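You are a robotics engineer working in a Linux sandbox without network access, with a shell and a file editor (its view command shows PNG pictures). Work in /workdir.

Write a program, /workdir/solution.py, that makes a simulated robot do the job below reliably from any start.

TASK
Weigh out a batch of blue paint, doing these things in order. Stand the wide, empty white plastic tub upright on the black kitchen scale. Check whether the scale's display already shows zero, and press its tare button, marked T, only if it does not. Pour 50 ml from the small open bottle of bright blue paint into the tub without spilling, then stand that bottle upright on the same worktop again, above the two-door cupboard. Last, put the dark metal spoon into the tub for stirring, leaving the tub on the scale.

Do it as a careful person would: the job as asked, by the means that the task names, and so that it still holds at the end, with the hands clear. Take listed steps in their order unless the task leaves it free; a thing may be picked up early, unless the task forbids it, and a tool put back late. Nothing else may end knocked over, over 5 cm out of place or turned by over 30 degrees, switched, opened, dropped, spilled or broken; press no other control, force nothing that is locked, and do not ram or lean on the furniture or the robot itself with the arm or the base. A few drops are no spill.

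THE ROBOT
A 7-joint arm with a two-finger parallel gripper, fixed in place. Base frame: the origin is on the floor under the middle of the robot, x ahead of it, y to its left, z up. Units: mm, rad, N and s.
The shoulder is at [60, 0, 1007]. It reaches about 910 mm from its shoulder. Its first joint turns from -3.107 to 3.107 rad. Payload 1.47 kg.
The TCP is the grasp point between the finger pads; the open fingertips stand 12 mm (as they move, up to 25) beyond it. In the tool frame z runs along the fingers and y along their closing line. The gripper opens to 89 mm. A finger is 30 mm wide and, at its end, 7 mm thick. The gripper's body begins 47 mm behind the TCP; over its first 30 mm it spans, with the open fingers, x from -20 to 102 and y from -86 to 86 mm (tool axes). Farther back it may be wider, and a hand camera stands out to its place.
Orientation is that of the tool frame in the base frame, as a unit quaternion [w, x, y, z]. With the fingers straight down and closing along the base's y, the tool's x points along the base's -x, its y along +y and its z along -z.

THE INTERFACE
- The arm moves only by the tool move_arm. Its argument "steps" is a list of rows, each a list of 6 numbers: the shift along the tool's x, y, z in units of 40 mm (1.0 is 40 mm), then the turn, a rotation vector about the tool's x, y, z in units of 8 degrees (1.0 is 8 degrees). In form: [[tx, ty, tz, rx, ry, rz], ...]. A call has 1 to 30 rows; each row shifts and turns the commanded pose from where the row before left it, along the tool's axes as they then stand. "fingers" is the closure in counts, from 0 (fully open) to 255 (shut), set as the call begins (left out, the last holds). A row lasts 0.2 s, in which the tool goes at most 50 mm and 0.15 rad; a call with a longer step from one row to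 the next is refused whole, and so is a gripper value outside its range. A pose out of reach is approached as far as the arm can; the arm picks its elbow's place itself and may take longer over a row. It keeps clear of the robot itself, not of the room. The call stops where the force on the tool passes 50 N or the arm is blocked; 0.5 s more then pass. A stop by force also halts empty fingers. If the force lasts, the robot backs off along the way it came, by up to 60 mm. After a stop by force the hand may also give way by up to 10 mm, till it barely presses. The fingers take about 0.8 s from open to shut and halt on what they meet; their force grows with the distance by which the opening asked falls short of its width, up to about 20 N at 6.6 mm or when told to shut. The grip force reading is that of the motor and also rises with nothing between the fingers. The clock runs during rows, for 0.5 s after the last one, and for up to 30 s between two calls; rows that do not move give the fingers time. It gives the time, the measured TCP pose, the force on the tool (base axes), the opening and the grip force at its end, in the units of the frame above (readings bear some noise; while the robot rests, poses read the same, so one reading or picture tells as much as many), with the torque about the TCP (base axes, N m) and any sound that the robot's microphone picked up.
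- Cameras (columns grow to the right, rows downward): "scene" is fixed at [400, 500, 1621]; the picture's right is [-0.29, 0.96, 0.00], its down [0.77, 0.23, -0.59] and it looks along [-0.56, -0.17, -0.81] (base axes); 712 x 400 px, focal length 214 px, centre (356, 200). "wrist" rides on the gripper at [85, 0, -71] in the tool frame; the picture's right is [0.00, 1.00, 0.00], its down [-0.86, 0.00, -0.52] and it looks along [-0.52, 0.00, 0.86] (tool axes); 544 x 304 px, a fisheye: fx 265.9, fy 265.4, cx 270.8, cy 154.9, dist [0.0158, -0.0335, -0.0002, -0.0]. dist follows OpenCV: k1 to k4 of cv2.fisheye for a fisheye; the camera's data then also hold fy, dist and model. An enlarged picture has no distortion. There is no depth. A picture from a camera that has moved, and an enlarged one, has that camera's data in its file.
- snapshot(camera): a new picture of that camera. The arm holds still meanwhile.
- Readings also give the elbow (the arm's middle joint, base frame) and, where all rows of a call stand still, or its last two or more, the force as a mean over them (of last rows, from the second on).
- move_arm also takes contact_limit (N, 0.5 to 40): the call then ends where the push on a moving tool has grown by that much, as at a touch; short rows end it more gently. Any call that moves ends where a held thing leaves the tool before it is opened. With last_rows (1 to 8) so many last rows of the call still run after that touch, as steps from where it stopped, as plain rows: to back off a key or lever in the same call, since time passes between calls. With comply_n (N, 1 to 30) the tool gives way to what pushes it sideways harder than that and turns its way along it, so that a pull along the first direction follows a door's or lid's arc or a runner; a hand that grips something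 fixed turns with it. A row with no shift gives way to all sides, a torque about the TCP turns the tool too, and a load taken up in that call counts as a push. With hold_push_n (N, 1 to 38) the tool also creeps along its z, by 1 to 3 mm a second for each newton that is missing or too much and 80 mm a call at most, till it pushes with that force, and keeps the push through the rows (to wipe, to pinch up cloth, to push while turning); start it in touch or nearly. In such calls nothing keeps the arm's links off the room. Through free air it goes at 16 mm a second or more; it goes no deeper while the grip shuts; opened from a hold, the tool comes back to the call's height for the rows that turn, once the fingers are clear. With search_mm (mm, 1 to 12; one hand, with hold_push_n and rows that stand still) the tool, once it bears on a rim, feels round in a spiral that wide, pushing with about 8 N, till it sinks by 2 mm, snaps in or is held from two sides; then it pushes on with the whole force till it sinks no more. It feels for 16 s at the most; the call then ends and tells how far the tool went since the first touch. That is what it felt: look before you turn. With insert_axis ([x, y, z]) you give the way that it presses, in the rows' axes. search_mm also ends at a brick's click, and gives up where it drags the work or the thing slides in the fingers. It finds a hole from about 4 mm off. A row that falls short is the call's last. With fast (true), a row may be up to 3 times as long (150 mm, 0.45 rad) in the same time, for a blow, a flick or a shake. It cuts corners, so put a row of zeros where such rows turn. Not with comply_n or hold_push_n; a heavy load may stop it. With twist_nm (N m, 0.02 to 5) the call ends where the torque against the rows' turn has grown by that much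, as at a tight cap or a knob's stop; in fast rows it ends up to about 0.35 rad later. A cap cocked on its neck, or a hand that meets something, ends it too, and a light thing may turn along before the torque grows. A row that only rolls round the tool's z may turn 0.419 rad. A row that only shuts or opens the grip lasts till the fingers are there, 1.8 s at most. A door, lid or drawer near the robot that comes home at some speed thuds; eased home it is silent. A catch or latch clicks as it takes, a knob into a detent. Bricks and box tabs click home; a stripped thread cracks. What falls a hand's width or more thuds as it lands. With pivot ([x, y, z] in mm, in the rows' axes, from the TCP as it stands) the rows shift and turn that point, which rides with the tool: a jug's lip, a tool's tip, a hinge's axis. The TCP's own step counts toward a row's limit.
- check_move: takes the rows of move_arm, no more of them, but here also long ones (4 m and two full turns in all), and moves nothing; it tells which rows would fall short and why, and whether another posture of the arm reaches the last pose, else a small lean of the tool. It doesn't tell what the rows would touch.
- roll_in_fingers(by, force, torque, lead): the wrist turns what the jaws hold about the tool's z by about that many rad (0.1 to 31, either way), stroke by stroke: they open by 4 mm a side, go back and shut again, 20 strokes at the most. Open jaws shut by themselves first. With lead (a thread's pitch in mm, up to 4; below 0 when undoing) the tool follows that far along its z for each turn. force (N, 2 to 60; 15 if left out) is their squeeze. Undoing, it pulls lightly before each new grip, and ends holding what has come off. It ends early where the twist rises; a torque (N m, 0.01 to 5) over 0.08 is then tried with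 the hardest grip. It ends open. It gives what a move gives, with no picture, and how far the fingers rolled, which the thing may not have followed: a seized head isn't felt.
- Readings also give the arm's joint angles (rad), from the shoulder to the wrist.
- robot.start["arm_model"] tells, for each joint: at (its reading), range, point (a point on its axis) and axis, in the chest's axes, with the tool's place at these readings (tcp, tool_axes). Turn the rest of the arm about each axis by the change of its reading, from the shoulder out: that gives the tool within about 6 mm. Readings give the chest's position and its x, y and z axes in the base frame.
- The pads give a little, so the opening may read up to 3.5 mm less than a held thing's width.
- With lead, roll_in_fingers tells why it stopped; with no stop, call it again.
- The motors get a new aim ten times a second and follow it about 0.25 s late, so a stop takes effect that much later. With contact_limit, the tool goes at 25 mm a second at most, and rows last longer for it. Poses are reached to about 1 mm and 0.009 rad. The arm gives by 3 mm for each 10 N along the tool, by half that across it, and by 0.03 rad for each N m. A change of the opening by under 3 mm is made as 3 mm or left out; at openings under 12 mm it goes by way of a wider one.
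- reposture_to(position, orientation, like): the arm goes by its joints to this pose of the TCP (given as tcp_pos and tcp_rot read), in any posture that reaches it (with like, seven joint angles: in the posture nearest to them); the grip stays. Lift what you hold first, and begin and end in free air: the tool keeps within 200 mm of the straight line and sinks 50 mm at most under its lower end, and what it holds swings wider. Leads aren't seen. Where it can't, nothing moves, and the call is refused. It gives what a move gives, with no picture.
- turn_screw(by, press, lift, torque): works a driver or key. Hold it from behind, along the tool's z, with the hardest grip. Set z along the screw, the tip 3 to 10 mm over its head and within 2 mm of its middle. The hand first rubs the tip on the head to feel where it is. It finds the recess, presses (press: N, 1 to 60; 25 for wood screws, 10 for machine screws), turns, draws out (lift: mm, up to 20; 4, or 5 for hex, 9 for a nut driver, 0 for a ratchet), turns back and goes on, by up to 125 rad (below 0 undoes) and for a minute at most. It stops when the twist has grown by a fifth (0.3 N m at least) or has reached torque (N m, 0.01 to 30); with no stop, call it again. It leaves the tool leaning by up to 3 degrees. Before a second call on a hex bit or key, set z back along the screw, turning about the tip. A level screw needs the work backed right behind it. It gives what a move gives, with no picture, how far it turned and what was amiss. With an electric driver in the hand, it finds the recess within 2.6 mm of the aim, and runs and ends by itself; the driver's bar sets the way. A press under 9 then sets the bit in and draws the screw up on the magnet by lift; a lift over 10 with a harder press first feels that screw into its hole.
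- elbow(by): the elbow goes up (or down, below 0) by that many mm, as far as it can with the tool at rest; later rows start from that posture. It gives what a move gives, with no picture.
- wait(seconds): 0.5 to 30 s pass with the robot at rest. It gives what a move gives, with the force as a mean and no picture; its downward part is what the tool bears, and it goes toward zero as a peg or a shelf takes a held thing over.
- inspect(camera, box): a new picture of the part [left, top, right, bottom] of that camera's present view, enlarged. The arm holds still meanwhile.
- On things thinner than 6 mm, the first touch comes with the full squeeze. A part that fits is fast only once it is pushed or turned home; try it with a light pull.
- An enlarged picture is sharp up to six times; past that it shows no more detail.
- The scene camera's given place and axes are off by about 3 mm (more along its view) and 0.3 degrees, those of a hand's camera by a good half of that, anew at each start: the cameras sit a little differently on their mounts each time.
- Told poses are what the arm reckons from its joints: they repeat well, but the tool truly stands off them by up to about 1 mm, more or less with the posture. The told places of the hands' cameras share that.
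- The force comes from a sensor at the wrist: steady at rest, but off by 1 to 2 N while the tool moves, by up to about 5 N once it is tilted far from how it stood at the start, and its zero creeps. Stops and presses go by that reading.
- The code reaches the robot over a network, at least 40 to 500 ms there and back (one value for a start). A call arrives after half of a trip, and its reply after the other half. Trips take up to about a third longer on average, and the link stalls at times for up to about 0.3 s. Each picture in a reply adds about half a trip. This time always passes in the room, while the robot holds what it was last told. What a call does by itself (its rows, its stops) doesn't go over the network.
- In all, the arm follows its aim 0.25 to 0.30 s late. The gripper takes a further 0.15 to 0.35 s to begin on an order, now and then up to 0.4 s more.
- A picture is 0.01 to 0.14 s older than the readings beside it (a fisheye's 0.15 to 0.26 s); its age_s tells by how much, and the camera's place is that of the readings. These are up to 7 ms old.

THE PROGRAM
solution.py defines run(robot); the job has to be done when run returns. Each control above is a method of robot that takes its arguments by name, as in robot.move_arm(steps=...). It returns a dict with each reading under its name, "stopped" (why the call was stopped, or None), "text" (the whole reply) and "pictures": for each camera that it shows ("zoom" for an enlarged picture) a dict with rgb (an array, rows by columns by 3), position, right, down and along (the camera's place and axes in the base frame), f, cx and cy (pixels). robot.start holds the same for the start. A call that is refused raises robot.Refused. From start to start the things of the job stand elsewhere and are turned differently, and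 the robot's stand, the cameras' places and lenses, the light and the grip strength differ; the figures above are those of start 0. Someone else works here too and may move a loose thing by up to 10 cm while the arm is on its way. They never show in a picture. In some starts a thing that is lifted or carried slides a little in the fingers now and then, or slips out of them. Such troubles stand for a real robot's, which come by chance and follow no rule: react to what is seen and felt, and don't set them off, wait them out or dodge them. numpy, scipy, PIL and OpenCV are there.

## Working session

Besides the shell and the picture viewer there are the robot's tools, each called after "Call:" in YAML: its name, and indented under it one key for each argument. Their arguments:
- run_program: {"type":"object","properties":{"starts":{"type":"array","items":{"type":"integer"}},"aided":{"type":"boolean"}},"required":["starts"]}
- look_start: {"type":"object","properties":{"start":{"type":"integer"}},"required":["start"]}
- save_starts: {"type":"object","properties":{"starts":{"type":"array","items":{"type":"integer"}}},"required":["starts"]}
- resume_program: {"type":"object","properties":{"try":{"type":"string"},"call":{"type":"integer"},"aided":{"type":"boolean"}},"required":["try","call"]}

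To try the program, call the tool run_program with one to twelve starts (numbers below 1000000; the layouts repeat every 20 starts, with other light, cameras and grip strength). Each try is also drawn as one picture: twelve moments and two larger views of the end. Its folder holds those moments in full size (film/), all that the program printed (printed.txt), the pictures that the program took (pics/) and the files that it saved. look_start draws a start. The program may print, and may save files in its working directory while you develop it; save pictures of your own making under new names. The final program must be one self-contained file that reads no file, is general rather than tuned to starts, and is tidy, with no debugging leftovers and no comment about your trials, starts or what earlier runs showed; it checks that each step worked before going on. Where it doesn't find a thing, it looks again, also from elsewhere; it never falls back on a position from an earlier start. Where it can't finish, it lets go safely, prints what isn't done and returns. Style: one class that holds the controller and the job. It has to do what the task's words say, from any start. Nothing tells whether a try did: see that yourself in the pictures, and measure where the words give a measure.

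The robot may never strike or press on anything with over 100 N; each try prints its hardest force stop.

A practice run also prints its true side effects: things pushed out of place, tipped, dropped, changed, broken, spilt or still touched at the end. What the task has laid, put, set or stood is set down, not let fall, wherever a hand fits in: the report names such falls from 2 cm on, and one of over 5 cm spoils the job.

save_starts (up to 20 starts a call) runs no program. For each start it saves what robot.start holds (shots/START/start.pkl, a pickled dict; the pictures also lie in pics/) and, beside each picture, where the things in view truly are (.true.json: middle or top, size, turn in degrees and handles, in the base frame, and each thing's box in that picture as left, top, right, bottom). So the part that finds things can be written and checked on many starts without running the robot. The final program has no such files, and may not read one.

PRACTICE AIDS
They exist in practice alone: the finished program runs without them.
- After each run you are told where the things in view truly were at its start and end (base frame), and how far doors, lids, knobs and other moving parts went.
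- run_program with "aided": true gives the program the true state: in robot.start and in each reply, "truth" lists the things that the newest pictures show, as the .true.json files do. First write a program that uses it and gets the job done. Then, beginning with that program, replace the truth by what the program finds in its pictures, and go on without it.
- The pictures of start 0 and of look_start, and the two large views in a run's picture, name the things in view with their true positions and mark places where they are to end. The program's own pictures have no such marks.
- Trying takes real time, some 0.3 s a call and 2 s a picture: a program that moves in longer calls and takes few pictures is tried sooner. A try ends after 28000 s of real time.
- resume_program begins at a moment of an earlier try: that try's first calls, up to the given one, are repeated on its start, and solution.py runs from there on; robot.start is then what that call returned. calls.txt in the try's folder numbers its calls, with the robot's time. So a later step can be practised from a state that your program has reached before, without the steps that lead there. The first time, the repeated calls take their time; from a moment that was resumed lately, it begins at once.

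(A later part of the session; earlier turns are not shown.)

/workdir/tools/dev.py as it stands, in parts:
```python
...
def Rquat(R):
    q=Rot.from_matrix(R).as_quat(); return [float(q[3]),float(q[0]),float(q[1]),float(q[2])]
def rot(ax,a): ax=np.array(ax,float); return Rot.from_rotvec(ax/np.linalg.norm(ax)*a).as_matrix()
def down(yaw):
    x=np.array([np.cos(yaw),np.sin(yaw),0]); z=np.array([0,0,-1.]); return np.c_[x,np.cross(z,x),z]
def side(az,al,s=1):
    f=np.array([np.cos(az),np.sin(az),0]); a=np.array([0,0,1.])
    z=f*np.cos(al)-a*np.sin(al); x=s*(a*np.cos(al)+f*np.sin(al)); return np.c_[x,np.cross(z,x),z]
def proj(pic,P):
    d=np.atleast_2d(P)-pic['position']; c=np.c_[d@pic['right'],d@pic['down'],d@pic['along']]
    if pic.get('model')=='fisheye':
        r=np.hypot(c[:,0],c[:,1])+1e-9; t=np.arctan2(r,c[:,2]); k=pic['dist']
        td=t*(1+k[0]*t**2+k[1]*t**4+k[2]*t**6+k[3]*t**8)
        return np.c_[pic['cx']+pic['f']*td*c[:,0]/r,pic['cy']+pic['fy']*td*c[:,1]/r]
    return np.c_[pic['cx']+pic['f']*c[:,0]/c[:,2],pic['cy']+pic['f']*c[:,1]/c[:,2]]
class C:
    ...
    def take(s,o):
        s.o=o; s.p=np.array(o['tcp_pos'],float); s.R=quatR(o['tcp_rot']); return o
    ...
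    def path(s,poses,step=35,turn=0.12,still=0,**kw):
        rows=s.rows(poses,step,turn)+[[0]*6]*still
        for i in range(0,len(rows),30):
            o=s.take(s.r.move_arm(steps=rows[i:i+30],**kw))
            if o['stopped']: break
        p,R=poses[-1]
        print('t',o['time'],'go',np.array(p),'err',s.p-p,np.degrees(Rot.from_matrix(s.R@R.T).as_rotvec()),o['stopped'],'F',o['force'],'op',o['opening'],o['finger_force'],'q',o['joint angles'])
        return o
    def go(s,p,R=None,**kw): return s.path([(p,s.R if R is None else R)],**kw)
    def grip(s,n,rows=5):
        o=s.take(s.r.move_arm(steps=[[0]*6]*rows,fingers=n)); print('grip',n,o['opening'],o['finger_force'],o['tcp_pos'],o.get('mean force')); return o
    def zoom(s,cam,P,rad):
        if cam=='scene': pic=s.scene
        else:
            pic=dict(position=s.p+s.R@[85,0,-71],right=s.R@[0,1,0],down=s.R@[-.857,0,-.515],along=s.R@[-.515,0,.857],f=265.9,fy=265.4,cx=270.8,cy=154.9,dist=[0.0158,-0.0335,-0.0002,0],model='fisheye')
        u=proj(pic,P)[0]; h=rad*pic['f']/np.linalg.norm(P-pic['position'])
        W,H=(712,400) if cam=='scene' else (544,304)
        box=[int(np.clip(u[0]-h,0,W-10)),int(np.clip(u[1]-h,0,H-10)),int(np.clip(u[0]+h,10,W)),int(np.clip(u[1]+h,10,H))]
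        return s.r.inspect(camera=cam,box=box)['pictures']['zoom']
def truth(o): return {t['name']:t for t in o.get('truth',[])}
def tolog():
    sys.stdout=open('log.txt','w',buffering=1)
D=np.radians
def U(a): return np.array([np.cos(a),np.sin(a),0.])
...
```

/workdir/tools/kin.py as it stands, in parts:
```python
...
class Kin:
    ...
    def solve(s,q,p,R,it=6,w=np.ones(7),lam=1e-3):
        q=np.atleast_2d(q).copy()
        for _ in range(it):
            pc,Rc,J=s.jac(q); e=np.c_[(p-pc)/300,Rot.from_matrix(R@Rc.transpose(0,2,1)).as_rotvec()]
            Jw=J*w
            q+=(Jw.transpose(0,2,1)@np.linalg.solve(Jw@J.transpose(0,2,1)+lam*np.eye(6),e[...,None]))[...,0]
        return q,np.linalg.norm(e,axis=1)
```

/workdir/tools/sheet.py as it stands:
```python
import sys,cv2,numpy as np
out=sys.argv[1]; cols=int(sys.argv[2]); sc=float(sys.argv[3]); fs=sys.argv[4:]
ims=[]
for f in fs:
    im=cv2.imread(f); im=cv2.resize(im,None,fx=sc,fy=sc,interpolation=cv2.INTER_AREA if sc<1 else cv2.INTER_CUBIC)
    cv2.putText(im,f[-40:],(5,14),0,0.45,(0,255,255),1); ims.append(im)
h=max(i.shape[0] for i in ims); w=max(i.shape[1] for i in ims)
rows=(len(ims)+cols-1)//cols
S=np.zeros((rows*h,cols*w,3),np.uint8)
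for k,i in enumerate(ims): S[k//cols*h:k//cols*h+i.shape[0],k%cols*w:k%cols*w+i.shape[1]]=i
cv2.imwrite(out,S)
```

View /workdir/view/a.png

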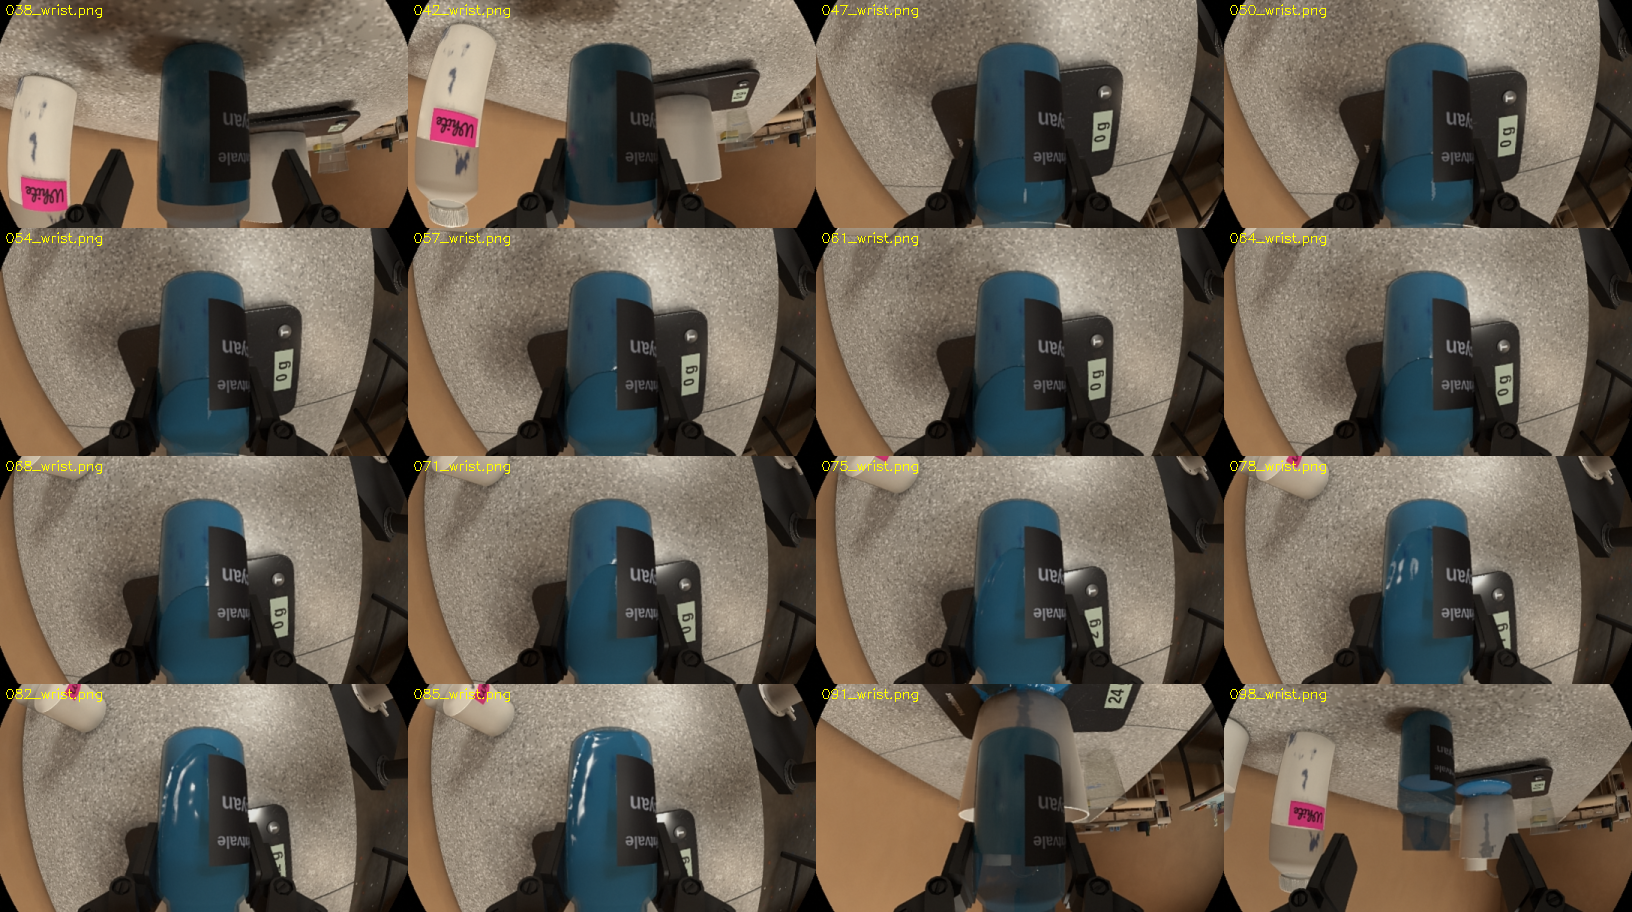

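```bash
cd /workdir; cat > solution.py <<'E'
import sys; sys.path.insert(0,'/workdir/tools')
from dev import *
from kin import Kin
def run(robot):
    tolog()
    c=C(robot)
    pan=np.array([213,619,888.]); bot=np.array([366,462,870.]); disp=pan+U(D(225))*100; tub=np.array([296,346,870.]); spoon=np.array([548,85,873.])
    # side looks
    c.go([250,300,1200],down(D(80)))
    c.go([420,140,1100],side(D(0),D(70))); c.zoom('wrist',spoon,90)
    c.go([420,170,960],side(D(-16),D(25))); c.zoom('wrist',spoon,90)
    c.go([420,170,1100],side(D(30),D(25)))
    c.go([450,200,960],side(D(110),D(-5)+D(20))); c.zoom('wrist',bot+Z*60,75); c.zoom('wrist',tub+Z*60,90)
    c.go([450,250,1100],side(D(110),D(35)))
    al=D(35); R=side(D(120),al,1); G=bot+Z*70
    c.go(G-R[:,2]*80+Z*100,R,fingers=0)
    c.go(G-R[:,2]*80,R);robot.snapshot(camera='wrist')
    c.go(G,R,step=15,still=3);robot.snapshot(camera='wrist')
    c.grip(255,6)
    def weigh():
        c.go(c.p+Z*50,step=15)
        R=side(D(90),al,1); c.go(pan+Z*100,R,step=20)
        c.go(pan+Z*60,step=3,contact_limit=4); g=c.p.copy(); c.grip(0); c.go(g-R[:,2]*150+Z*30); robot.wait(seconds=2); c.zoom('wrist',disp,50); c.zoom('wrist',pan+Z*60,75)
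        c.go(g,step=20); c.grip(255,6); c.go(g+Z*100,step=15)
    weigh()
    P=np.array([480,200,1030.]); R=side(D(40),al,1)
    c.go([P[0],P[1],1120],R,step=20); c.go(P)
    c.go(P,rot(U(D(40)),D(110))@R,turn=.04); robot.wait(seconds=15)
    c.go(P,R); c.go([P[0],P[1],1120]); c.go(pan+Z*200-U(D(70))*50,side(D(90),al,1)); c.go(pan+Z*60+Z*40)
    weigh()
E
```

```text
(no output)
```

Call:
run_program:
  starts: [0]
  aided: true

```text
start 0: the program ran to its end; ended at 112 s after 48 calls; force stops 0; side effects: bottle cyan tipped; spilled 47 ml or g; something was spilt; picture: runs/008_start0/film.png
truly, at the start (base frame, mm): rinse tub middle [296.0, 346.0, 930.0], turned -66.0 degrees; kitchen scale pan top [213.0, 619.0, 888.0], turned -45.0 degrees; kitchen scale tare button middle [178.0, 506.0, 889.0], slid to -0.0 (shut 0.0, open 2.0); cyan paint bottle middle [366.0, 462.0, 930.0], turned -11.0 degrees; paint cupboard worktop top [480.0, 380.0, 870.0], turned -45.0 degrees; old spoon middle [548.0, 85.0, 873.0], turned -106.0 degrees
truly, at the end (base frame, mm): rinse tub middle [207.0, 304.0, 930.0], turned -60.0 degrees; kitchen scale pan top [213.0, 619.0, 888.0], turned -45.0 degrees; cyan paint bottle middle [314.0, 543.0, 901.0], turned 27.0 degrees; paint cupboard worktop top [480.0, 380.0, 870.0], turned -45.0 degrees; old spoon middle [548.0, 85.0, 873.0], turned -106.0 degrees; kitchen scale middle [200.0, 606.0, 879.0], turned -45.0 degrees; mixing cup middle [106.0, 728.0, 917.0], turned 45.0 degrees; mixing cup middle [-7.0, 672.0, 917.0], turned 45.0 degrees; mixing cup middle [149.0, 856.0, 917.0], turned 45.0 degrees; white squeeze bottle middle [497.0, 521.0, 955.0], turned -45.0 degrees
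truly, parts that move: kitchen scale tare button slides from 0 (shut) to 2 (open) mm: -0 at the start, -0 to -0 on the way, -0 at the end
```

```bash
cd /workdir; cut -c1-170 runs/008_start0/log.txt | head -24; cd runs/008_start0/pics; python3 ../../../tools/sheet.py ../../../view/a.png 4 0.75 $(ls *.png | tail -n +3 | head -8)
```

```text
t 3.7 go [ 250  300 1200] err [0.  0.2 0.1] [-0.15  0.18 -0.14] None F [0.3, 0.3, 0.2] op 88.8 0.1 q [1.176, -0.314, -0.127, 1.677, -0.038, 1.778, -0.347]
t 6.8 go [ 420  140 1100] err [0.3 0.9 0.5] [ 0.32 -0.15  0.17] None F [0.4, 0.5, -0.4] op 88.8 0.1 q [0.684, -0.579, -0.175, 2.279, -0.29, 1.134, 0.604]
t 9.2 go [420 170 960] err [ 0.2 -0.4 -0.8] [-0.25 -0.07 -0.09] None F [0.7, -0.3, -0.7] op 88.8 0.1 q [0.068, -0.562, 0.705, 2.791, -1.37, 0.607, 2.206]
t 11.7 go [ 420  170 1100] err [ 0.1 -0.7  0.6] [-0.04 -0.05  0.08] None F [1.3, 0.1, 0.2] op 88.8 0.0 q [0.386, -0.688, -0.267, 2.578, -2.173, -0.286, 1.885]
t 14.9 go [450 200 960] err [-0.5  0.9 -0.4] [ 0.28  0.11 -0.15] None F [0.4, 0.6, 0.6] op 88.8 0.0 q [2.428, -1.129, -2.063, 1.58, -2.77, -1.201, 1.185]
t 17.2 go [ 450  250 1100] err [-0.6 -0.4  0. ] [-0.06 -0.01  0.12] None F [0.5, 0.5, 0.2] op 88.8 0.1 q [2.683, -0.714, -2.079, 1.283, -2.789, -1.365, 1.606]
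t 19.1 go [ 398.77  405.25 1085.89] err [  1.93 -10.65   0.31] [ 0.05 -0.17 -0.91] None F [0.9, 0.9, 0.3] op 88.8 0.1 q [3.065, -0.894, -1.929, 1.093, -3.053, -1.274, 1.8
t 20.5 go [398.77 405.25 985.89] err [-0.47  0.05  3.91] [0.16 0.7  0.02] None F [2.1, 0.9, 9.9] op 89.2 0.1 q [3.063, -0.939, -2.114, 1.288, -2.92, -1.11, 1.606]
t 22.3 go [366. 462. 940.] err [ 15.5 -30.5  20.7] [ 0.31 -0.45 -0.06] None F [0.7, 1.0, 0.5] op 88.8 0.1 q [3.063, -1.014, -2.009, 1.347, -3.061, -0.993, 1.676]
grip 255 0.0 13.3 [381.5, 431.5, 960.7] [0.78, 0.85, 0.62]
t 26.1 go [ 381.5  431.5 1010.7] err [-1.5 -2.  -0.6] [ 0.05 -0.03  0.09] None F [0.5, 1.0, 0.1] op 0.0 13.1 q [3.068, -0.955, -1.962, 1.285, -3.06, -1.07, 1.756]
t 28.0 go [213. 619. 988.] err [ 109.4 -123.7   14.4] [ 0.55 -0.17 19.36] None F [1.1, 0.9, -0.2] op 0.0 13.6 q [3.056, -0.829, -1.892, 1.566, -3.053, -0.691, 1.97]
t 31.1 go [213. 619. 948.] err [  97.3 -115.6   48.6] [ 0.13 -0.53  0.  ] None F [0.9, 0.6, 0.5] op 0.0 13.3 q [3.068, -0.819, -1.894, 1.599, -3.046, -0.646, 1.97]
grip 0 88.3 0.1 [310.5, 503.9, 996.4] [0.63, 0.82, 0.22]
t 35.6 go [ 310.3   380.53 1112.64] err [-0.3   0.07  0.66] [-0.15 -0.02 -0.2 ] None F [0.6, 1.0, 0.4] op 88.3 0.0 q [2.512, -0.504, -1.651, 1.737, -2.688, -0.949, 1.772]
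t 41.3 go [310.3 503.4 996.6] err [-0.4  0.9  0.6] [0.18 0.24 0.3 ] None F [0.6, 1.2, 0.1] op 88.3 0.1 q [3.06, -0.827, -1.88, 1.606, -3.054, -0.639, 1.979]
grip 255 0.0 16.2 [310.3, 503.8, 997.2] [0.54, 0.94, 0.05]
t 46.2 go [ 310.3  503.4 1096.6] err [ -0.3  -1.4 -42.9] [-0.04  0.03 -0.08] None F [0.8, 0.7, 0.0] op 0.0 16.7 q [3.068, -0.75, -1.841, 1.504, -3.054, -0.747, 2.07]
t 50.5 go [ 480.  200. 1120.] err [-1.4 -0.2 -1.9] [ 0.33 -0.08  0.25] None F [0.4, 0.4, 0.2] op 0.0 16.4 q [0.859, -0.328, -0.574, 2.058, -2.695, -0.515, 2.374]
t 51.9 go [ 480.  200. 1030.] err [ 1.1 -1.   0.8] [-0.06 -0.13 -0.07] None F [1.2, 0.1, 0.8] op 0.0 16.4 q [1.185, -0.389, -0.939, 2.302, -2.539, -0.26, 2.059]
t 62.9 go [ 480.  200. 1030.] err [ 0.6 -0.5  0.3] [ 0.07 -0.01 -0.11] None F [1.4, 0.8, 0.3] op 0.0 16.3 q [1.939, -1.375, -1.911, 2.232, -2.077, -0.644, 2.288]
t 82.8 go [ 480.  200. 1030.] err [ 0.4 -0.6  0.2] [ 0.18  0.19 -0.17] None F [0.9, 0.8, 0.5] op 0.0 15.9 q [1.168, -0.38, -0.918, 2.299, -2.552, -0.264, 2.089]
t 84.2 go [ 480.  200. 1120.] err [-0.5  0.1  0. ] [ 0.13  0.1  -0.08] None F [0.7, 0.7, 0.2] op 0.0 16.7 q [0.812, -0.312, -0.536, 2.046, -2.677, -0.529, 2.374]
t 88.0 go [ 195.9   572.02 1088.  ] err [-1.7  -1.42 -2.5 ] [-0.17 -0.04  0.25] None F [1.0, 1.1, 0.0] op 0.0 16.4 q [1.312, 0.129, -0.248, 1.778, -2.197, -0.538, 1.986]
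```

View /workdir/view/a.png

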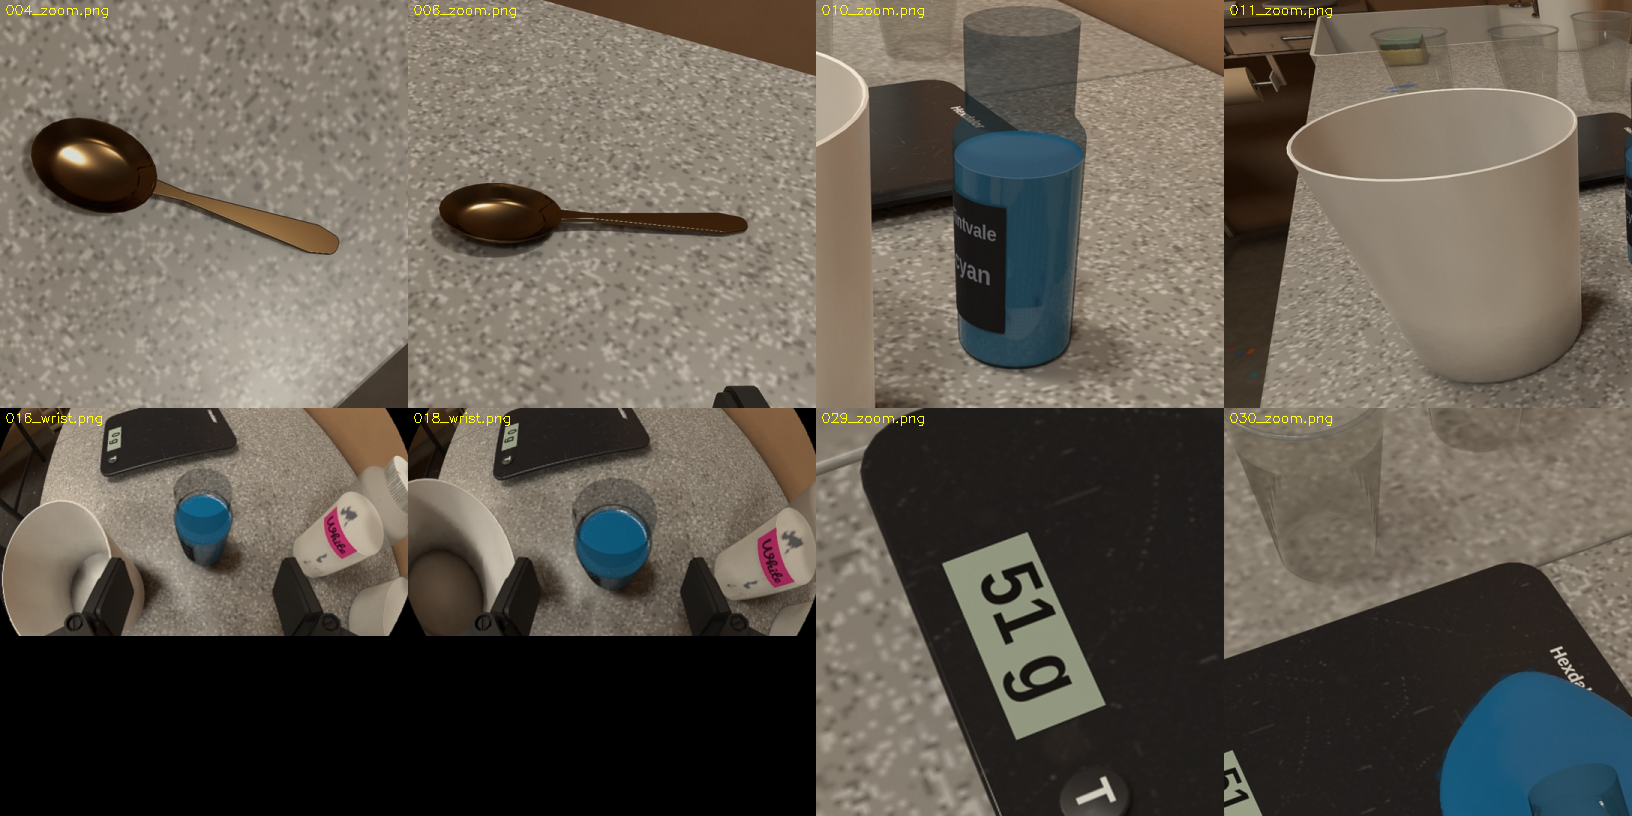

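```bash
cd /workdir; cat >> tools/dev.py <<'E'
import json
def load(f):
    d=json.load(open(f+'.json')); d={k:(np.array(v) if isinstance(v,list) else v) for k,v in d.items()}; d['bgr']=cv2.imread(f+'.png'); d['rgb']=d['bgr'][...,::-1].copy(); return d
def rectify(pic,o,ex,ey,nx,ny):
    X,Y=np.meshgrid(np.arange(nx),np.arange(ny)); P=o+X.reshape(-1,1)*ex+Y.reshape(-1,1)*ey
    uv=proj(pic,P).astype(np.float32).reshape(ny,nx,2)
    return cv2.remap(pic['bgr'],uv[...,0]-.5,uv[...,1]-.5,cv2.INTER_CUBIC)
E
cat > tools/t3.py <<'E'
import sys; sys.path.insert(0,'tools')
from dev import *
b='runs/008_start0/pics/'
def ring(im,pic,c,r,z,col,S):
    t=np.linspace(0,2*np.pi,50); P=np.c_[c[0]+r*np.cos(t),c[1]+r*np.sin(t),870+z+0*t]
    for u in proj(pic,P)*S: cv2.circle(im,tuple(u.astype(int)),1,col,-1)
S=1.5
pic=load(b+'010_zoom'); im=cv2.resize(pic['bgr'],None,fx=S,fy=S)
for r,z in((24.5,2),(24.5,88),(20.5,95),(20.5,120),(23.5,81)): ring(im,pic,(366,462),r,z,(0,0,255),S)
pic=load(b+'011_zoom'); im2=cv2.resize(pic['bgr'],None,fx=S,fy=S)
for r,z in((62,120),(45,0)): ring(im2,pic,(296,346),r,z,(0,0,255),S)
sp=np.array([548,85,873.]); e=U(D(-106)); n=np.cross(Z,e)
pic=load(b+'004_zoom'); a=rectify(pic,sp-e*90-n*30,e/4.5,n/4.5,810,270)
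for x in range(0,810,45): cv2.line(a,(x,0),(x,270),(0,255,0) if x!=405 else (0,0,255),1)
for y in range(0,270,45): cv2.line(a,(0,y),(810,y),(0,255,0),1)
pic=load(b+'006_zoom'); a2=rectify(pic,sp-e*90+Z*27,e/4.5,-Z/4.5,810,270)
for x in range(0,810,45): cv2.line(a2,(x,0),(x,270),(0,255,0) if x!=405 else (0,0,255),1)
for y in range(0,270,45): cv2.line(a2,(0,y),(810,y),(0,255,0),1)
cv2.imwrite('view/a.png',np.hstack([im[:,200:620],im2[:,50:650],np.vstack([a,a2,np.zeros((816-540,810,3),np.uint8)])]))
E
python3 tools/t3.py
```

```text
(no output)
```

View /workdir/view/a.png

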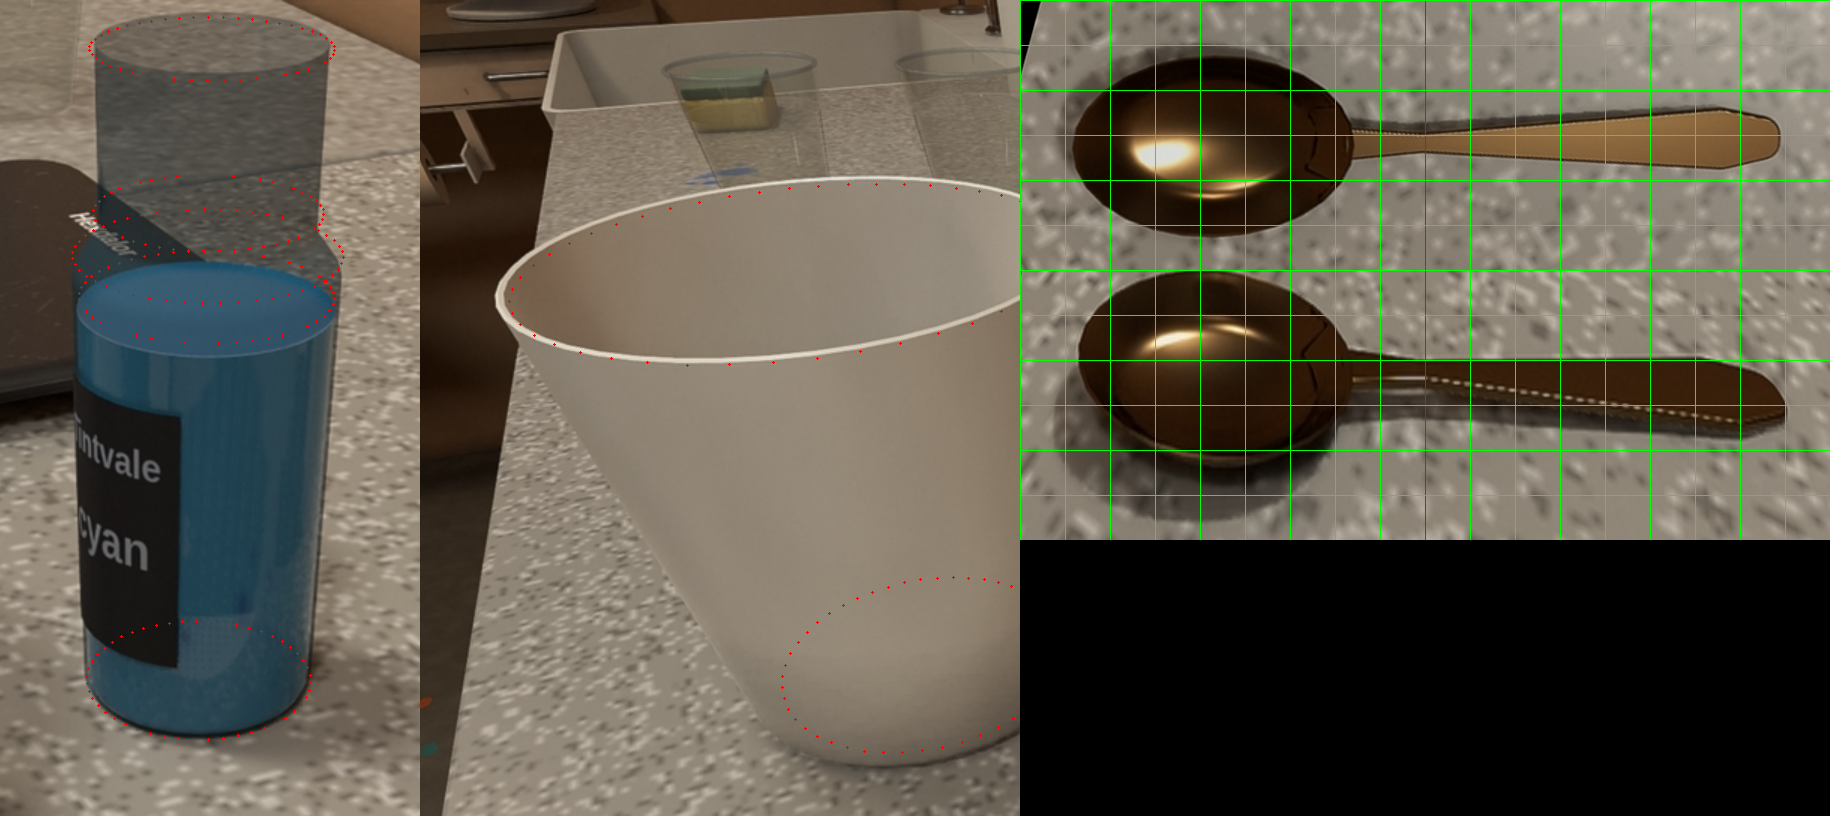

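```bash
cd /workdir; cat > solution.py <<'E'
import sys; sys.path.insert(0,'/workdir/tools')
from dev import *
from kin import Kin
def run(robot):
    tolog()
    c=C(robot); k=Kin(robot.start); T=truth(robot.start)
    P=np.array([t.get('centre',t.get('top')) for n,t in T.items() if n in('rinse tub','cyan paint bottle','old spoon','kitchen scale pan')])
    a=np.arctan2(P[:,1],P[:,0]-60); A=(a.max()+a.min())/2
    for d in (0,-30,30):
        az=A+D(d); p=np.array([60,0,1230])+U(az)*380; R=side(az,D(48))
        q,e=k.solve(np.array([az,-.5,0,2,0,.8,0]),p,R,it=20)
        o=c.take(robot.reposture_to(position=p.tolist(),orientation=Rquat(R),like=q[0].tolist())); print(q,o['joint angles'],o['stopped'],o['time'],c.p-p)
        o=robot.snapshot(camera='wrist'); T.update(truth(o))
        if d==0: robot.inspect(camera='wrist',box=[120,2,420,302])
    T.update(truth(robot.snapshot(camera='scene')))
    json.dump(T,open('truth.json','w'))
E
cat > tools/last.sh <<'E'
ls -d /workdir/runs/* | tail -${1:-1}
E
```

```text
(no output)
```

Call:
run_program:
  starts: [20,21,22,23,24,25,26,27,29,30]
  aided: true

```text
start 20: the program ran to its end; ended at 8 s after 8 calls; force stops 0; side effects: none; picture: runs/009_start20/film.png
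truly, at the start (base frame, mm): rinse tub middle [296.0, 346.0, 930.0], turned -66.0 degrees; kitchen scale pan top [213.0, 619.0, 888.0], turned -45.0 degrees; kitchen scale tare button middle [178.0, 506.0, 889.0], slid to -0.0 (shut 0.0, open 2.0); cyan paint bottle middle [366.0, 462.0, 930.0], turned -11.0 degrees; paint cupboard worktop top [480.0, 380.0, 870.0], turned -45.0 degrees; old spoon middle [548.0, 85.0, 873.0], turned -106.0 degrees
truly, at the end (base frame, mm): rinse tub middle [296.0, 346.0, 930.0], turned -66.0 degrees; kitchen scale pan top [213.0, 619.0, 888.0], turned -45.0 degrees; kitchen scale tare button middle [178.0, 506.0, 889.0], slid to -0.0 (shut 0.0, open 2.0); cyan paint bottle middle [366.0, 462.0, 930.0], turned -11.0 degrees; paint cupboard worktop top [480.0, 380.0, 870.0], turned -45.0 degrees; old spoon middle [548.0, 85.0, 873.0], turned -106.0 degrees; white nozzle tip middle [497.0, 521.0, 1077.0], turned -45.0 degrees; white nozzle cap middle [497.0, 521.0, 1053.0], turned -45.0 degrees; kitchen scale middle [200.0, 606.0, 879.0], turned -45.0 degrees
truly, parts that move: kitchen scale tare button slides from 0 (shut) to 2 (open) mm: -0 at the start, -0 to -0 on the way, -0 at the end

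start 21: the program ran to its end; ended at 8 s after 8 calls; force stops 0; side effects: none; picture: runs/009_start21/film.png
truly, at the start (base frame, mm): rinse tub middle [202.0, 395.0, 930.0], turned 38.0 degrees; kitchen scale pan top [287.0, 615.0, 888.0], turned -45.0 degrees; kitchen scale tare button middle [252.0, 503.0, 889.0], slid to -0.0 (shut 0.0, open 2.0); cyan paint bottle middle [475.0, 102.0, 930.0], turned 103.0 degrees; paint cupboard worktop top [480.0, 450.0, 870.0], turned -45.0 degrees; old spoon middle [647.0, 108.0, 873.0], turned -83.0 degrees
truly, at the end (base frame, mm): rinse tub middle [202.0, 395.0, 930.0], turned 38.0 degrees; kitchen scale pan top [287.0, 615.0, 888.0], turned -45.0 degrees; kitchen scale tare button middle [252.0, 503.0, 889.0], slid to -0.0 (shut 0.0, open 2.0); cyan paint bottle middle [475.0, 102.0, 930.0], turned 103.0 degrees; paint cupboard worktop top [480.0, 450.0, 870.0], turned -45.0 degrees; old spoon middle [647.0, 108.0, 873.0], turned -83.0 degrees; kitchen scale middle [274.0, 602.0, 879.0], turned -45.0 degrees; white nozzle tip middle [571.0, 518.0, 1077.0], turned -45.0 degrees
truly, parts that move: kitchen scale tare button slides from 0 (shut) to 2 (open) mm: -0 at the start, -0 to -0 on the way, -0 at the end

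start 22: the program ran to its end; ended at 10 s after 8 calls; force stops 0; side effects: none; picture: runs/009_start22/film.png
truly, at the start (base frame, mm): rinse tub middle [194.0, 416.0, 930.0], turned 46.0 degrees; kitchen scale pan top [260.0, 643.0, 888.0], turned -45.0 degrees; kitchen scale tare button middle [225.0, 530.0, 889.0], slid to -0.0 (shut 0.0, open 2.0); cyan paint bottle middle [404.0, 566.0, 930.0], turned -94.0 degrees; paint cupboard worktop top [480.0, 450.0, 870.0], turned -45.0 degrees; old spoon middle [437.0, 194.0, 873.0], turned 44.0 degrees; white nozzle tip middle [544.0, 545.0, 1077.0], turned -45.0 degrees; white nozzle cap middle [544.0, 545.0, 1053.0], turned -45.0 degrees; white bottle cap middle [671.0, 503.0, 1015.0], turned -45.0 degrees; white squeeze bottle middle [544.0, 545.0, 955.0], turned -45.0 degrees; cyan bottle cap middle [707.0, 283.0, 885.0], turned 45.0 degrees; white paint bottle middle [671.0, 503.0, 945.0], turned -45.0 degrees
truly, at the end (base frame, mm): rinse tub middle [194.0, 416.0, 930.0], turned 46.0 degrees; kitchen scale pan top [260.0, 643.0, 888.0], turned -45.0 degrees; kitchen scale tare button middle [225.0, 530.0, 889.0], slid to -0.0 (shut 0.0, open 2.0); cyan paint bottle middle [404.0, 566.0, 930.0], turned -94.0 degrees; paint cupboard worktop top [480.0, 450.0, 870.0], turned -45.0 degrees; old spoon middle [437.0, 194.0, 873.0], turned 44.0 degrees; kitchen scale middle [247.0, 630.0, 879.0], turned -45.0 degrees
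truly, parts that move: kitchen scale tare button slides from 0 (shut) to 2 (open) mm: -0 at the start, -0 to -0 on the way, -0 at the end

start 23: the program ran to its end; ended at 7 s after 8 calls; force stops 0; side effects: none; picture: runs/009_start23/film.png
truly, at the start (base frame, mm): rinse tub middle [362.0, 402.0, 930.0], turned 159.0 degrees; kitchen scale pan top [251.0, 581.0, 888.0], turned -45.0 degrees; kitchen scale tare button middle [216.0, 468.0, 889.0], slid to -0.0 (shut 0.0, open 2.0); cyan paint bottle middle [255.0, 240.0, 930.0], turned 57.0 degrees; paint cupboard worktop top [445.0, 415.0, 870.0], turned -45.0 degrees; old spoon middle [517.0, 242.0, 873.0], turned -160.0 degrees; mixing cup middle [-42.0, 707.0, 917.0], turned 45.0 degrees; kitchen scale middle [238.0, 568.0, 879.0], turned -45.0 degrees
truly, at the end (base frame, mm): rinse tub middle [362.0, 402.0, 930.0], turned 159.0 degrees; kitchen scale pan top [251.0, 581.0, 888.0], turned -45.0 degrees; kitchen scale tare button middle [216.0, 468.0, 889.0], slid to -0.0 (shut 0.0, open 2.0); cyan paint bottle middle [255.0, 240.0, 930.0], turned 57.0 degrees; paint cupboard worktop top [445.0, 415.0, 870.0], turned -45.0 degrees; old spoon middle [517.0, 242.0, 873.0], turned -160.0 degrees; kitchen scale middle [238.0, 568.0, 879.0], turned -45.0 degrees
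truly, parts that move: kitchen scale tare button slides from 0 (shut) to 2 (open) mm: -0 at the start, -0 to -0 on the way, -0 at the end

start 24: the program ran to its end; ended at 8 s after 8 calls; force stops 0; side effects: none; picture: runs/009_start24/film.png
truly, at the start (base frame, mm): rinse tub middle [513.0, 181.0, 930.0], turned 116.0 degrees; kitchen scale pan top [405.0, 356.0, 888.0], turned -45.0 degrees; kitchen scale tare button middle [370.0, 244.0, 889.0], slid to -0.0 (shut 0.0, open 2.0); cyan paint bottle middle [689.0, 66.0, 930.0], turned 34.0 degrees; paint cupboard worktop top [445.0, 344.0, 870.0], turned -45.0 degrees; old spoon middle [548.0, -70.0, 873.0], turned -68.0 degrees; kitchen scale middle [392.0, 344.0, 879.0], turned -45.0 degrees; white nozzle cap middle [689.0, 259.0, 1053.0], turned -45.0 degrees
truly, at the end (base frame, mm): rinse tub middle [513.0, 181.0, 930.0], turned 116.0 degrees; kitchen scale pan top [405.0, 356.0, 888.0], turned -45.0 degrees; kitchen scale tare button middle [370.0, 244.0, 889.0], slid to -0.0 (shut 0.0, open 2.0); cyan paint bottle middle [689.0, 66.0, 930.0], turned 34.0 degrees; paint cupboard worktop top [445.0, 344.0, 870.0], turned -45.0 degrees; old spoon middle [548.0, -70.0, 873.0], turned -68.0 degrees; kitchen scale middle [392.0, 344.0, 879.0], turned -45.0 degrees; white nozzle tip middle [689.0, 259.0, 1077.0], turned -45.0 degrees; white nozzle cap middle [689.0, 259.0, 1053.0], turned -45.0 degrees
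truly, parts that move: kitchen scale tare button slides from 0 (shut) to 2 (open) mm: -0 at the start, -0 to -0 on the way, -0 at the end

start 25: the program ran to its end; ended at 10 s after 8 calls; force stops 0; side effects: none; picture: runs/009_start25/film.png
truly, at the start (base frame, mm): rinse tub middle [442.0, 350.0, 930.0], turned -141.0 degrees; kitchen scale pan top [316.0, 515.0, 888.0], turned -45.0 degrees; kitchen scale tare button middle [282.0, 403.0, 889.0], slid to -0.0 (shut 0.0, open 2.0); cyan paint bottle middle [574.0, 264.0, 930.0], turned -32.0 degrees; paint cupboard worktop top [445.0, 415.0, 870.0], turned -45.0 degrees; old spoon middle [690.0, 132.0, 873.0], turned 25.0 degrees; white nozzle cap middle [600.0, 418.0, 1053.0], turned -45.0 degrees; kitchen scale middle [303.0, 503.0, 879.0], turned -45.0 degrees
truly, at the end (base frame, mm): rinse tub middle [442.0, 350.0, 930.0], turned -141.0 degrees; kitchen scale pan top [316.0, 515.0, 888.0], turned -45.0 degrees; kitchen scale tare button middle [282.0, 403.0, 889.0], slid to -0.0 (shut 0.0, open 2.0); cyan paint bottle middle [574.0, 264.0, 930.0], turned -32.0 degrees; paint cupboard worktop top [445.0, 415.0, 870.0], turned -45.0 degrees; old spoon middle [690.0, 132.0, 873.0], turned 25.0 degrees; kitchen scale middle [303.0, 503.0, 879.0], turned -45.0 degrees; white nozzle tip middle [600.0, 418.0, 1077.0], turned -45.0 degrees; white nozzle cap middle [600.0, 418.0, 1053.0], turned -45.0 degrees
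truly, parts that move: kitchen scale tare button slides from 0 (shut) to 2 (open) mm: -0 at the start, -0 to -0 on the way, -0 at the end

start 26: the program ran to its end; ended at 8 s after 8 calls; force stops 0; side effects: none; picture: runs/009_start26/film.png
truly, at the start (base frame, mm): rinse tub middle [309.0, 517.0, 930.0], turned 13.0 degrees; kitchen scale pan top [173.0, 659.0, 888.0], turned -45.0 degrees; kitchen scale tare button middle [138.0, 547.0, 889.0], slid to -0.0 (shut 0.0, open 2.0); cyan paint bottle middle [257.0, 312.0, 930.0], turned -67.0 degrees; paint cupboard worktop top [445.0, 415.0, 870.0], turned -45.0 degrees; old spoon middle [541.0, 191.0, 873.0], turned -24.0 degrees; white nozzle tip middle [457.0, 561.0, 1077.0], turned -45.0 degrees; white nozzle cap middle [457.0, 561.0, 1053.0], turned -45.0 degrees; white bottle cap middle [584.0, 519.0, 1015.0], turned -45.0 degrees; white squeeze bottle middle [457.0, 561.0, 955.0], turned -45.0 degrees
truly, at the end (base frame, mm): rinse tub middle [309.0, 517.0, 930.0], turned 13.0 degrees; kitchen scale pan top [173.0, 659.0, 888.0], turned -45.0 degrees; kitchen scale tare button middle [138.0, 547.0, 889.0], slid to -0.0 (shut 0.0, open 2.0); cyan paint bottle middle [257.0, 312.0, 930.0], turned -67.0 degrees; paint cupboard worktop top [445.0, 415.0, 870.0], turned -45.0 degrees; old spoon middle [541.0, 191.0, 873.0], turned -24.0 degrees; white nozzle tip middle [457.0, 561.0, 1077.0], turned -45.0 degrees; white nozzle cap middle [457.0, 561.0, 1053.0], turned -45.0 degrees; kitchen scale middle [160.0, 646.0, 879.0], turned -45.0 degrees
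truly, parts that move: kitchen scale tare button slides from 0 (shut) to 2 (open) mm: -0 at the start, -0 to -0 on the way, -0 at the end

start 27: the program ran to its end; ended at 9 s after 8 calls; force stops 0; side effects: none; picture: runs/009_start27/film.png
truly, at the start (base frame, mm): rinse tub middle [450.0, -115.0, 930.0], turned -102.0 degrees; kitchen scale pan top [538.0, 66.0, 888.0], turned -90.0 degrees; kitchen scale tare button middle [434.0, 11.0, 889.0], slid to -0.0 (shut 0.0, open 2.0); cyan paint bottle middle [425.0, -387.0, 930.0], turned 4.0 degrees; paint cupboard worktop top [558.0, -21.0, 870.0], turned -90.0 degrees; old spoon middle [291.0, -318.0, 873.0], turned -92.0 degrees; white nozzle cap middle [670.0, -204.0, 1053.0], turned -90.0 degrees; cyan bottle cap middle [600.0, -300.0, 885.0], turned 0.0 degrees; white bottle cap middle [730.0, -324.0, 1015.0], turned -90.0 degrees; white squeeze bottle middle [670.0, -204.0, 955.0], turned -90.0 degrees
truly, at the end (base frame, mm): rinse tub middle [450.0, -115.0, 930.0], turned -102.0 degrees; kitchen scale pan top [538.0, 66.0, 888.0], turned -90.0 degrees; kitchen scale tare button middle [434.0, 11.0, 889.0], slid to -0.0 (shut 0.0, open 2.0); cyan paint bottle middle [425.0, -387.0, 930.0], turned 4.0 degrees; paint cupboard worktop top [558.0, -21.0, 870.0], turned -90.0 degrees; old spoon middle [291.0, -318.0, 873.0], turned -92.0 degrees; kitchen scale middle [520.0, 66.0, 879.0], turned -90.0 degrees; white nozzle tip middle [670.0, -204.0, 1077.0], turned -90.0 degrees; white nozzle cap middle [670.0, -204.0, 1053.0], turned -90.0 degrees; white squeeze bottle middle [670.0, -204.0, 955.0], turned -90.0 degrees
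truly, parts that move: kitchen scale tare button slides from 0 (shut) to 2 (open) mm: -0 at the start, -0 to -0 on the way, -0 at the end

start 29: the program ran to its end; ended at 9 s after 8 calls; force stops 0; side effects: none; picture: runs/009_start29/film.png
truly, at the start (base frame, mm): rinse tub middle [257.0, 369.0, 930.0], turned -123.0 degrees; kitchen scale pan top [217.0, 571.0, 888.0], turned -45.0 degrees; kitchen scale tare button middle [183.0, 458.0, 889.0], slid to -0.0 (shut 0.0, open 2.0); cyan paint bottle middle [363.0, 504.0, 930.0], turned -54.0 degrees; paint cupboard worktop top [445.0, 486.0, 870.0], turned -45.0 degrees; old spoon middle [495.0, 246.0, 873.0], turned -117.0 degrees
truly, at the end (base frame, mm): rinse tub middle [257.0, 369.0, 930.0], turned -123.0 degrees; kitchen scale pan top [217.0, 571.0, 888.0], turned -45.0 degrees; kitchen scale tare button middle [183.0, 458.0, 889.0], slid to -0.0 (shut 0.0, open 2.0); cyan paint bottle middle [363.0, 504.0, 930.0], turned -54.0 degrees; paint cupboard worktop top [445.0, 486.0, 870.0], turned -45.0 degrees; old spoon middle [495.0, 246.0, 873.0], turned -117.0 degrees; kitchen scale middle [204.0, 558.0, 879.0], turned -45.0 degrees; white nozzle tip middle [501.0, 473.0, 1077.0], turned -45.0 degrees; white nozzle cap middle [501.0, 473.0, 1053.0], turned -45.0 degrees
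truly, parts that move: kitchen scale tare button slides from 0 (shut) to 2 (open) mm: -0 at the start, -0 to -0 on the way, -0 at the end

start 30: the program ran to its end; ended at 7 s after 8 calls; force stops 0; side effects: none; picture: runs/009_start30/film.png
truly, at the start (base frame, mm): rinse tub middle [316.0, 450.0, 930.0], turned -40.0 degrees; kitchen scale pan top [215.0, 687.0, 888.0], turned -45.0 degrees; kitchen scale tare button middle [180.0, 575.0, 889.0], slid to -0.0 (shut 0.0, open 2.0); cyan paint bottle middle [498.0, 221.0, 930.0], turned -159.0 degrees; paint cupboard worktop top [480.0, 450.0, 870.0], turned -45.0 degrees; old spoon middle [192.0, 358.0, 873.0], turned -38.0 degrees; white nozzle cap middle [499.0, 590.0, 1053.0], turned -45.0 degrees
truly, at the end (base frame, mm): rinse tub middle [316.0, 450.0, 930.0], turned -40.0 degrees; kitchen scale pan top [215.0, 687.0, 888.0], turned -45.0 degrees; kitchen scale tare button middle [180.0, 575.0, 889.0], slid to -0.0 (shut 0.0, open 2.0); cyan paint bottle middle [498.0, 221.0, 930.0], turned -159.0 degrees; paint cupboard worktop top [480.0, 450.0, 870.0], turned -45.0 degrees; old spoon middle [192.0, 358.0, 873.0], turned -38.0 degrees
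truly, parts that move: kitchen scale tare button slides from 0 (shut) to 2 (open) mm: -0 at the start, -0 to -0 on the way, -0 at the end
```

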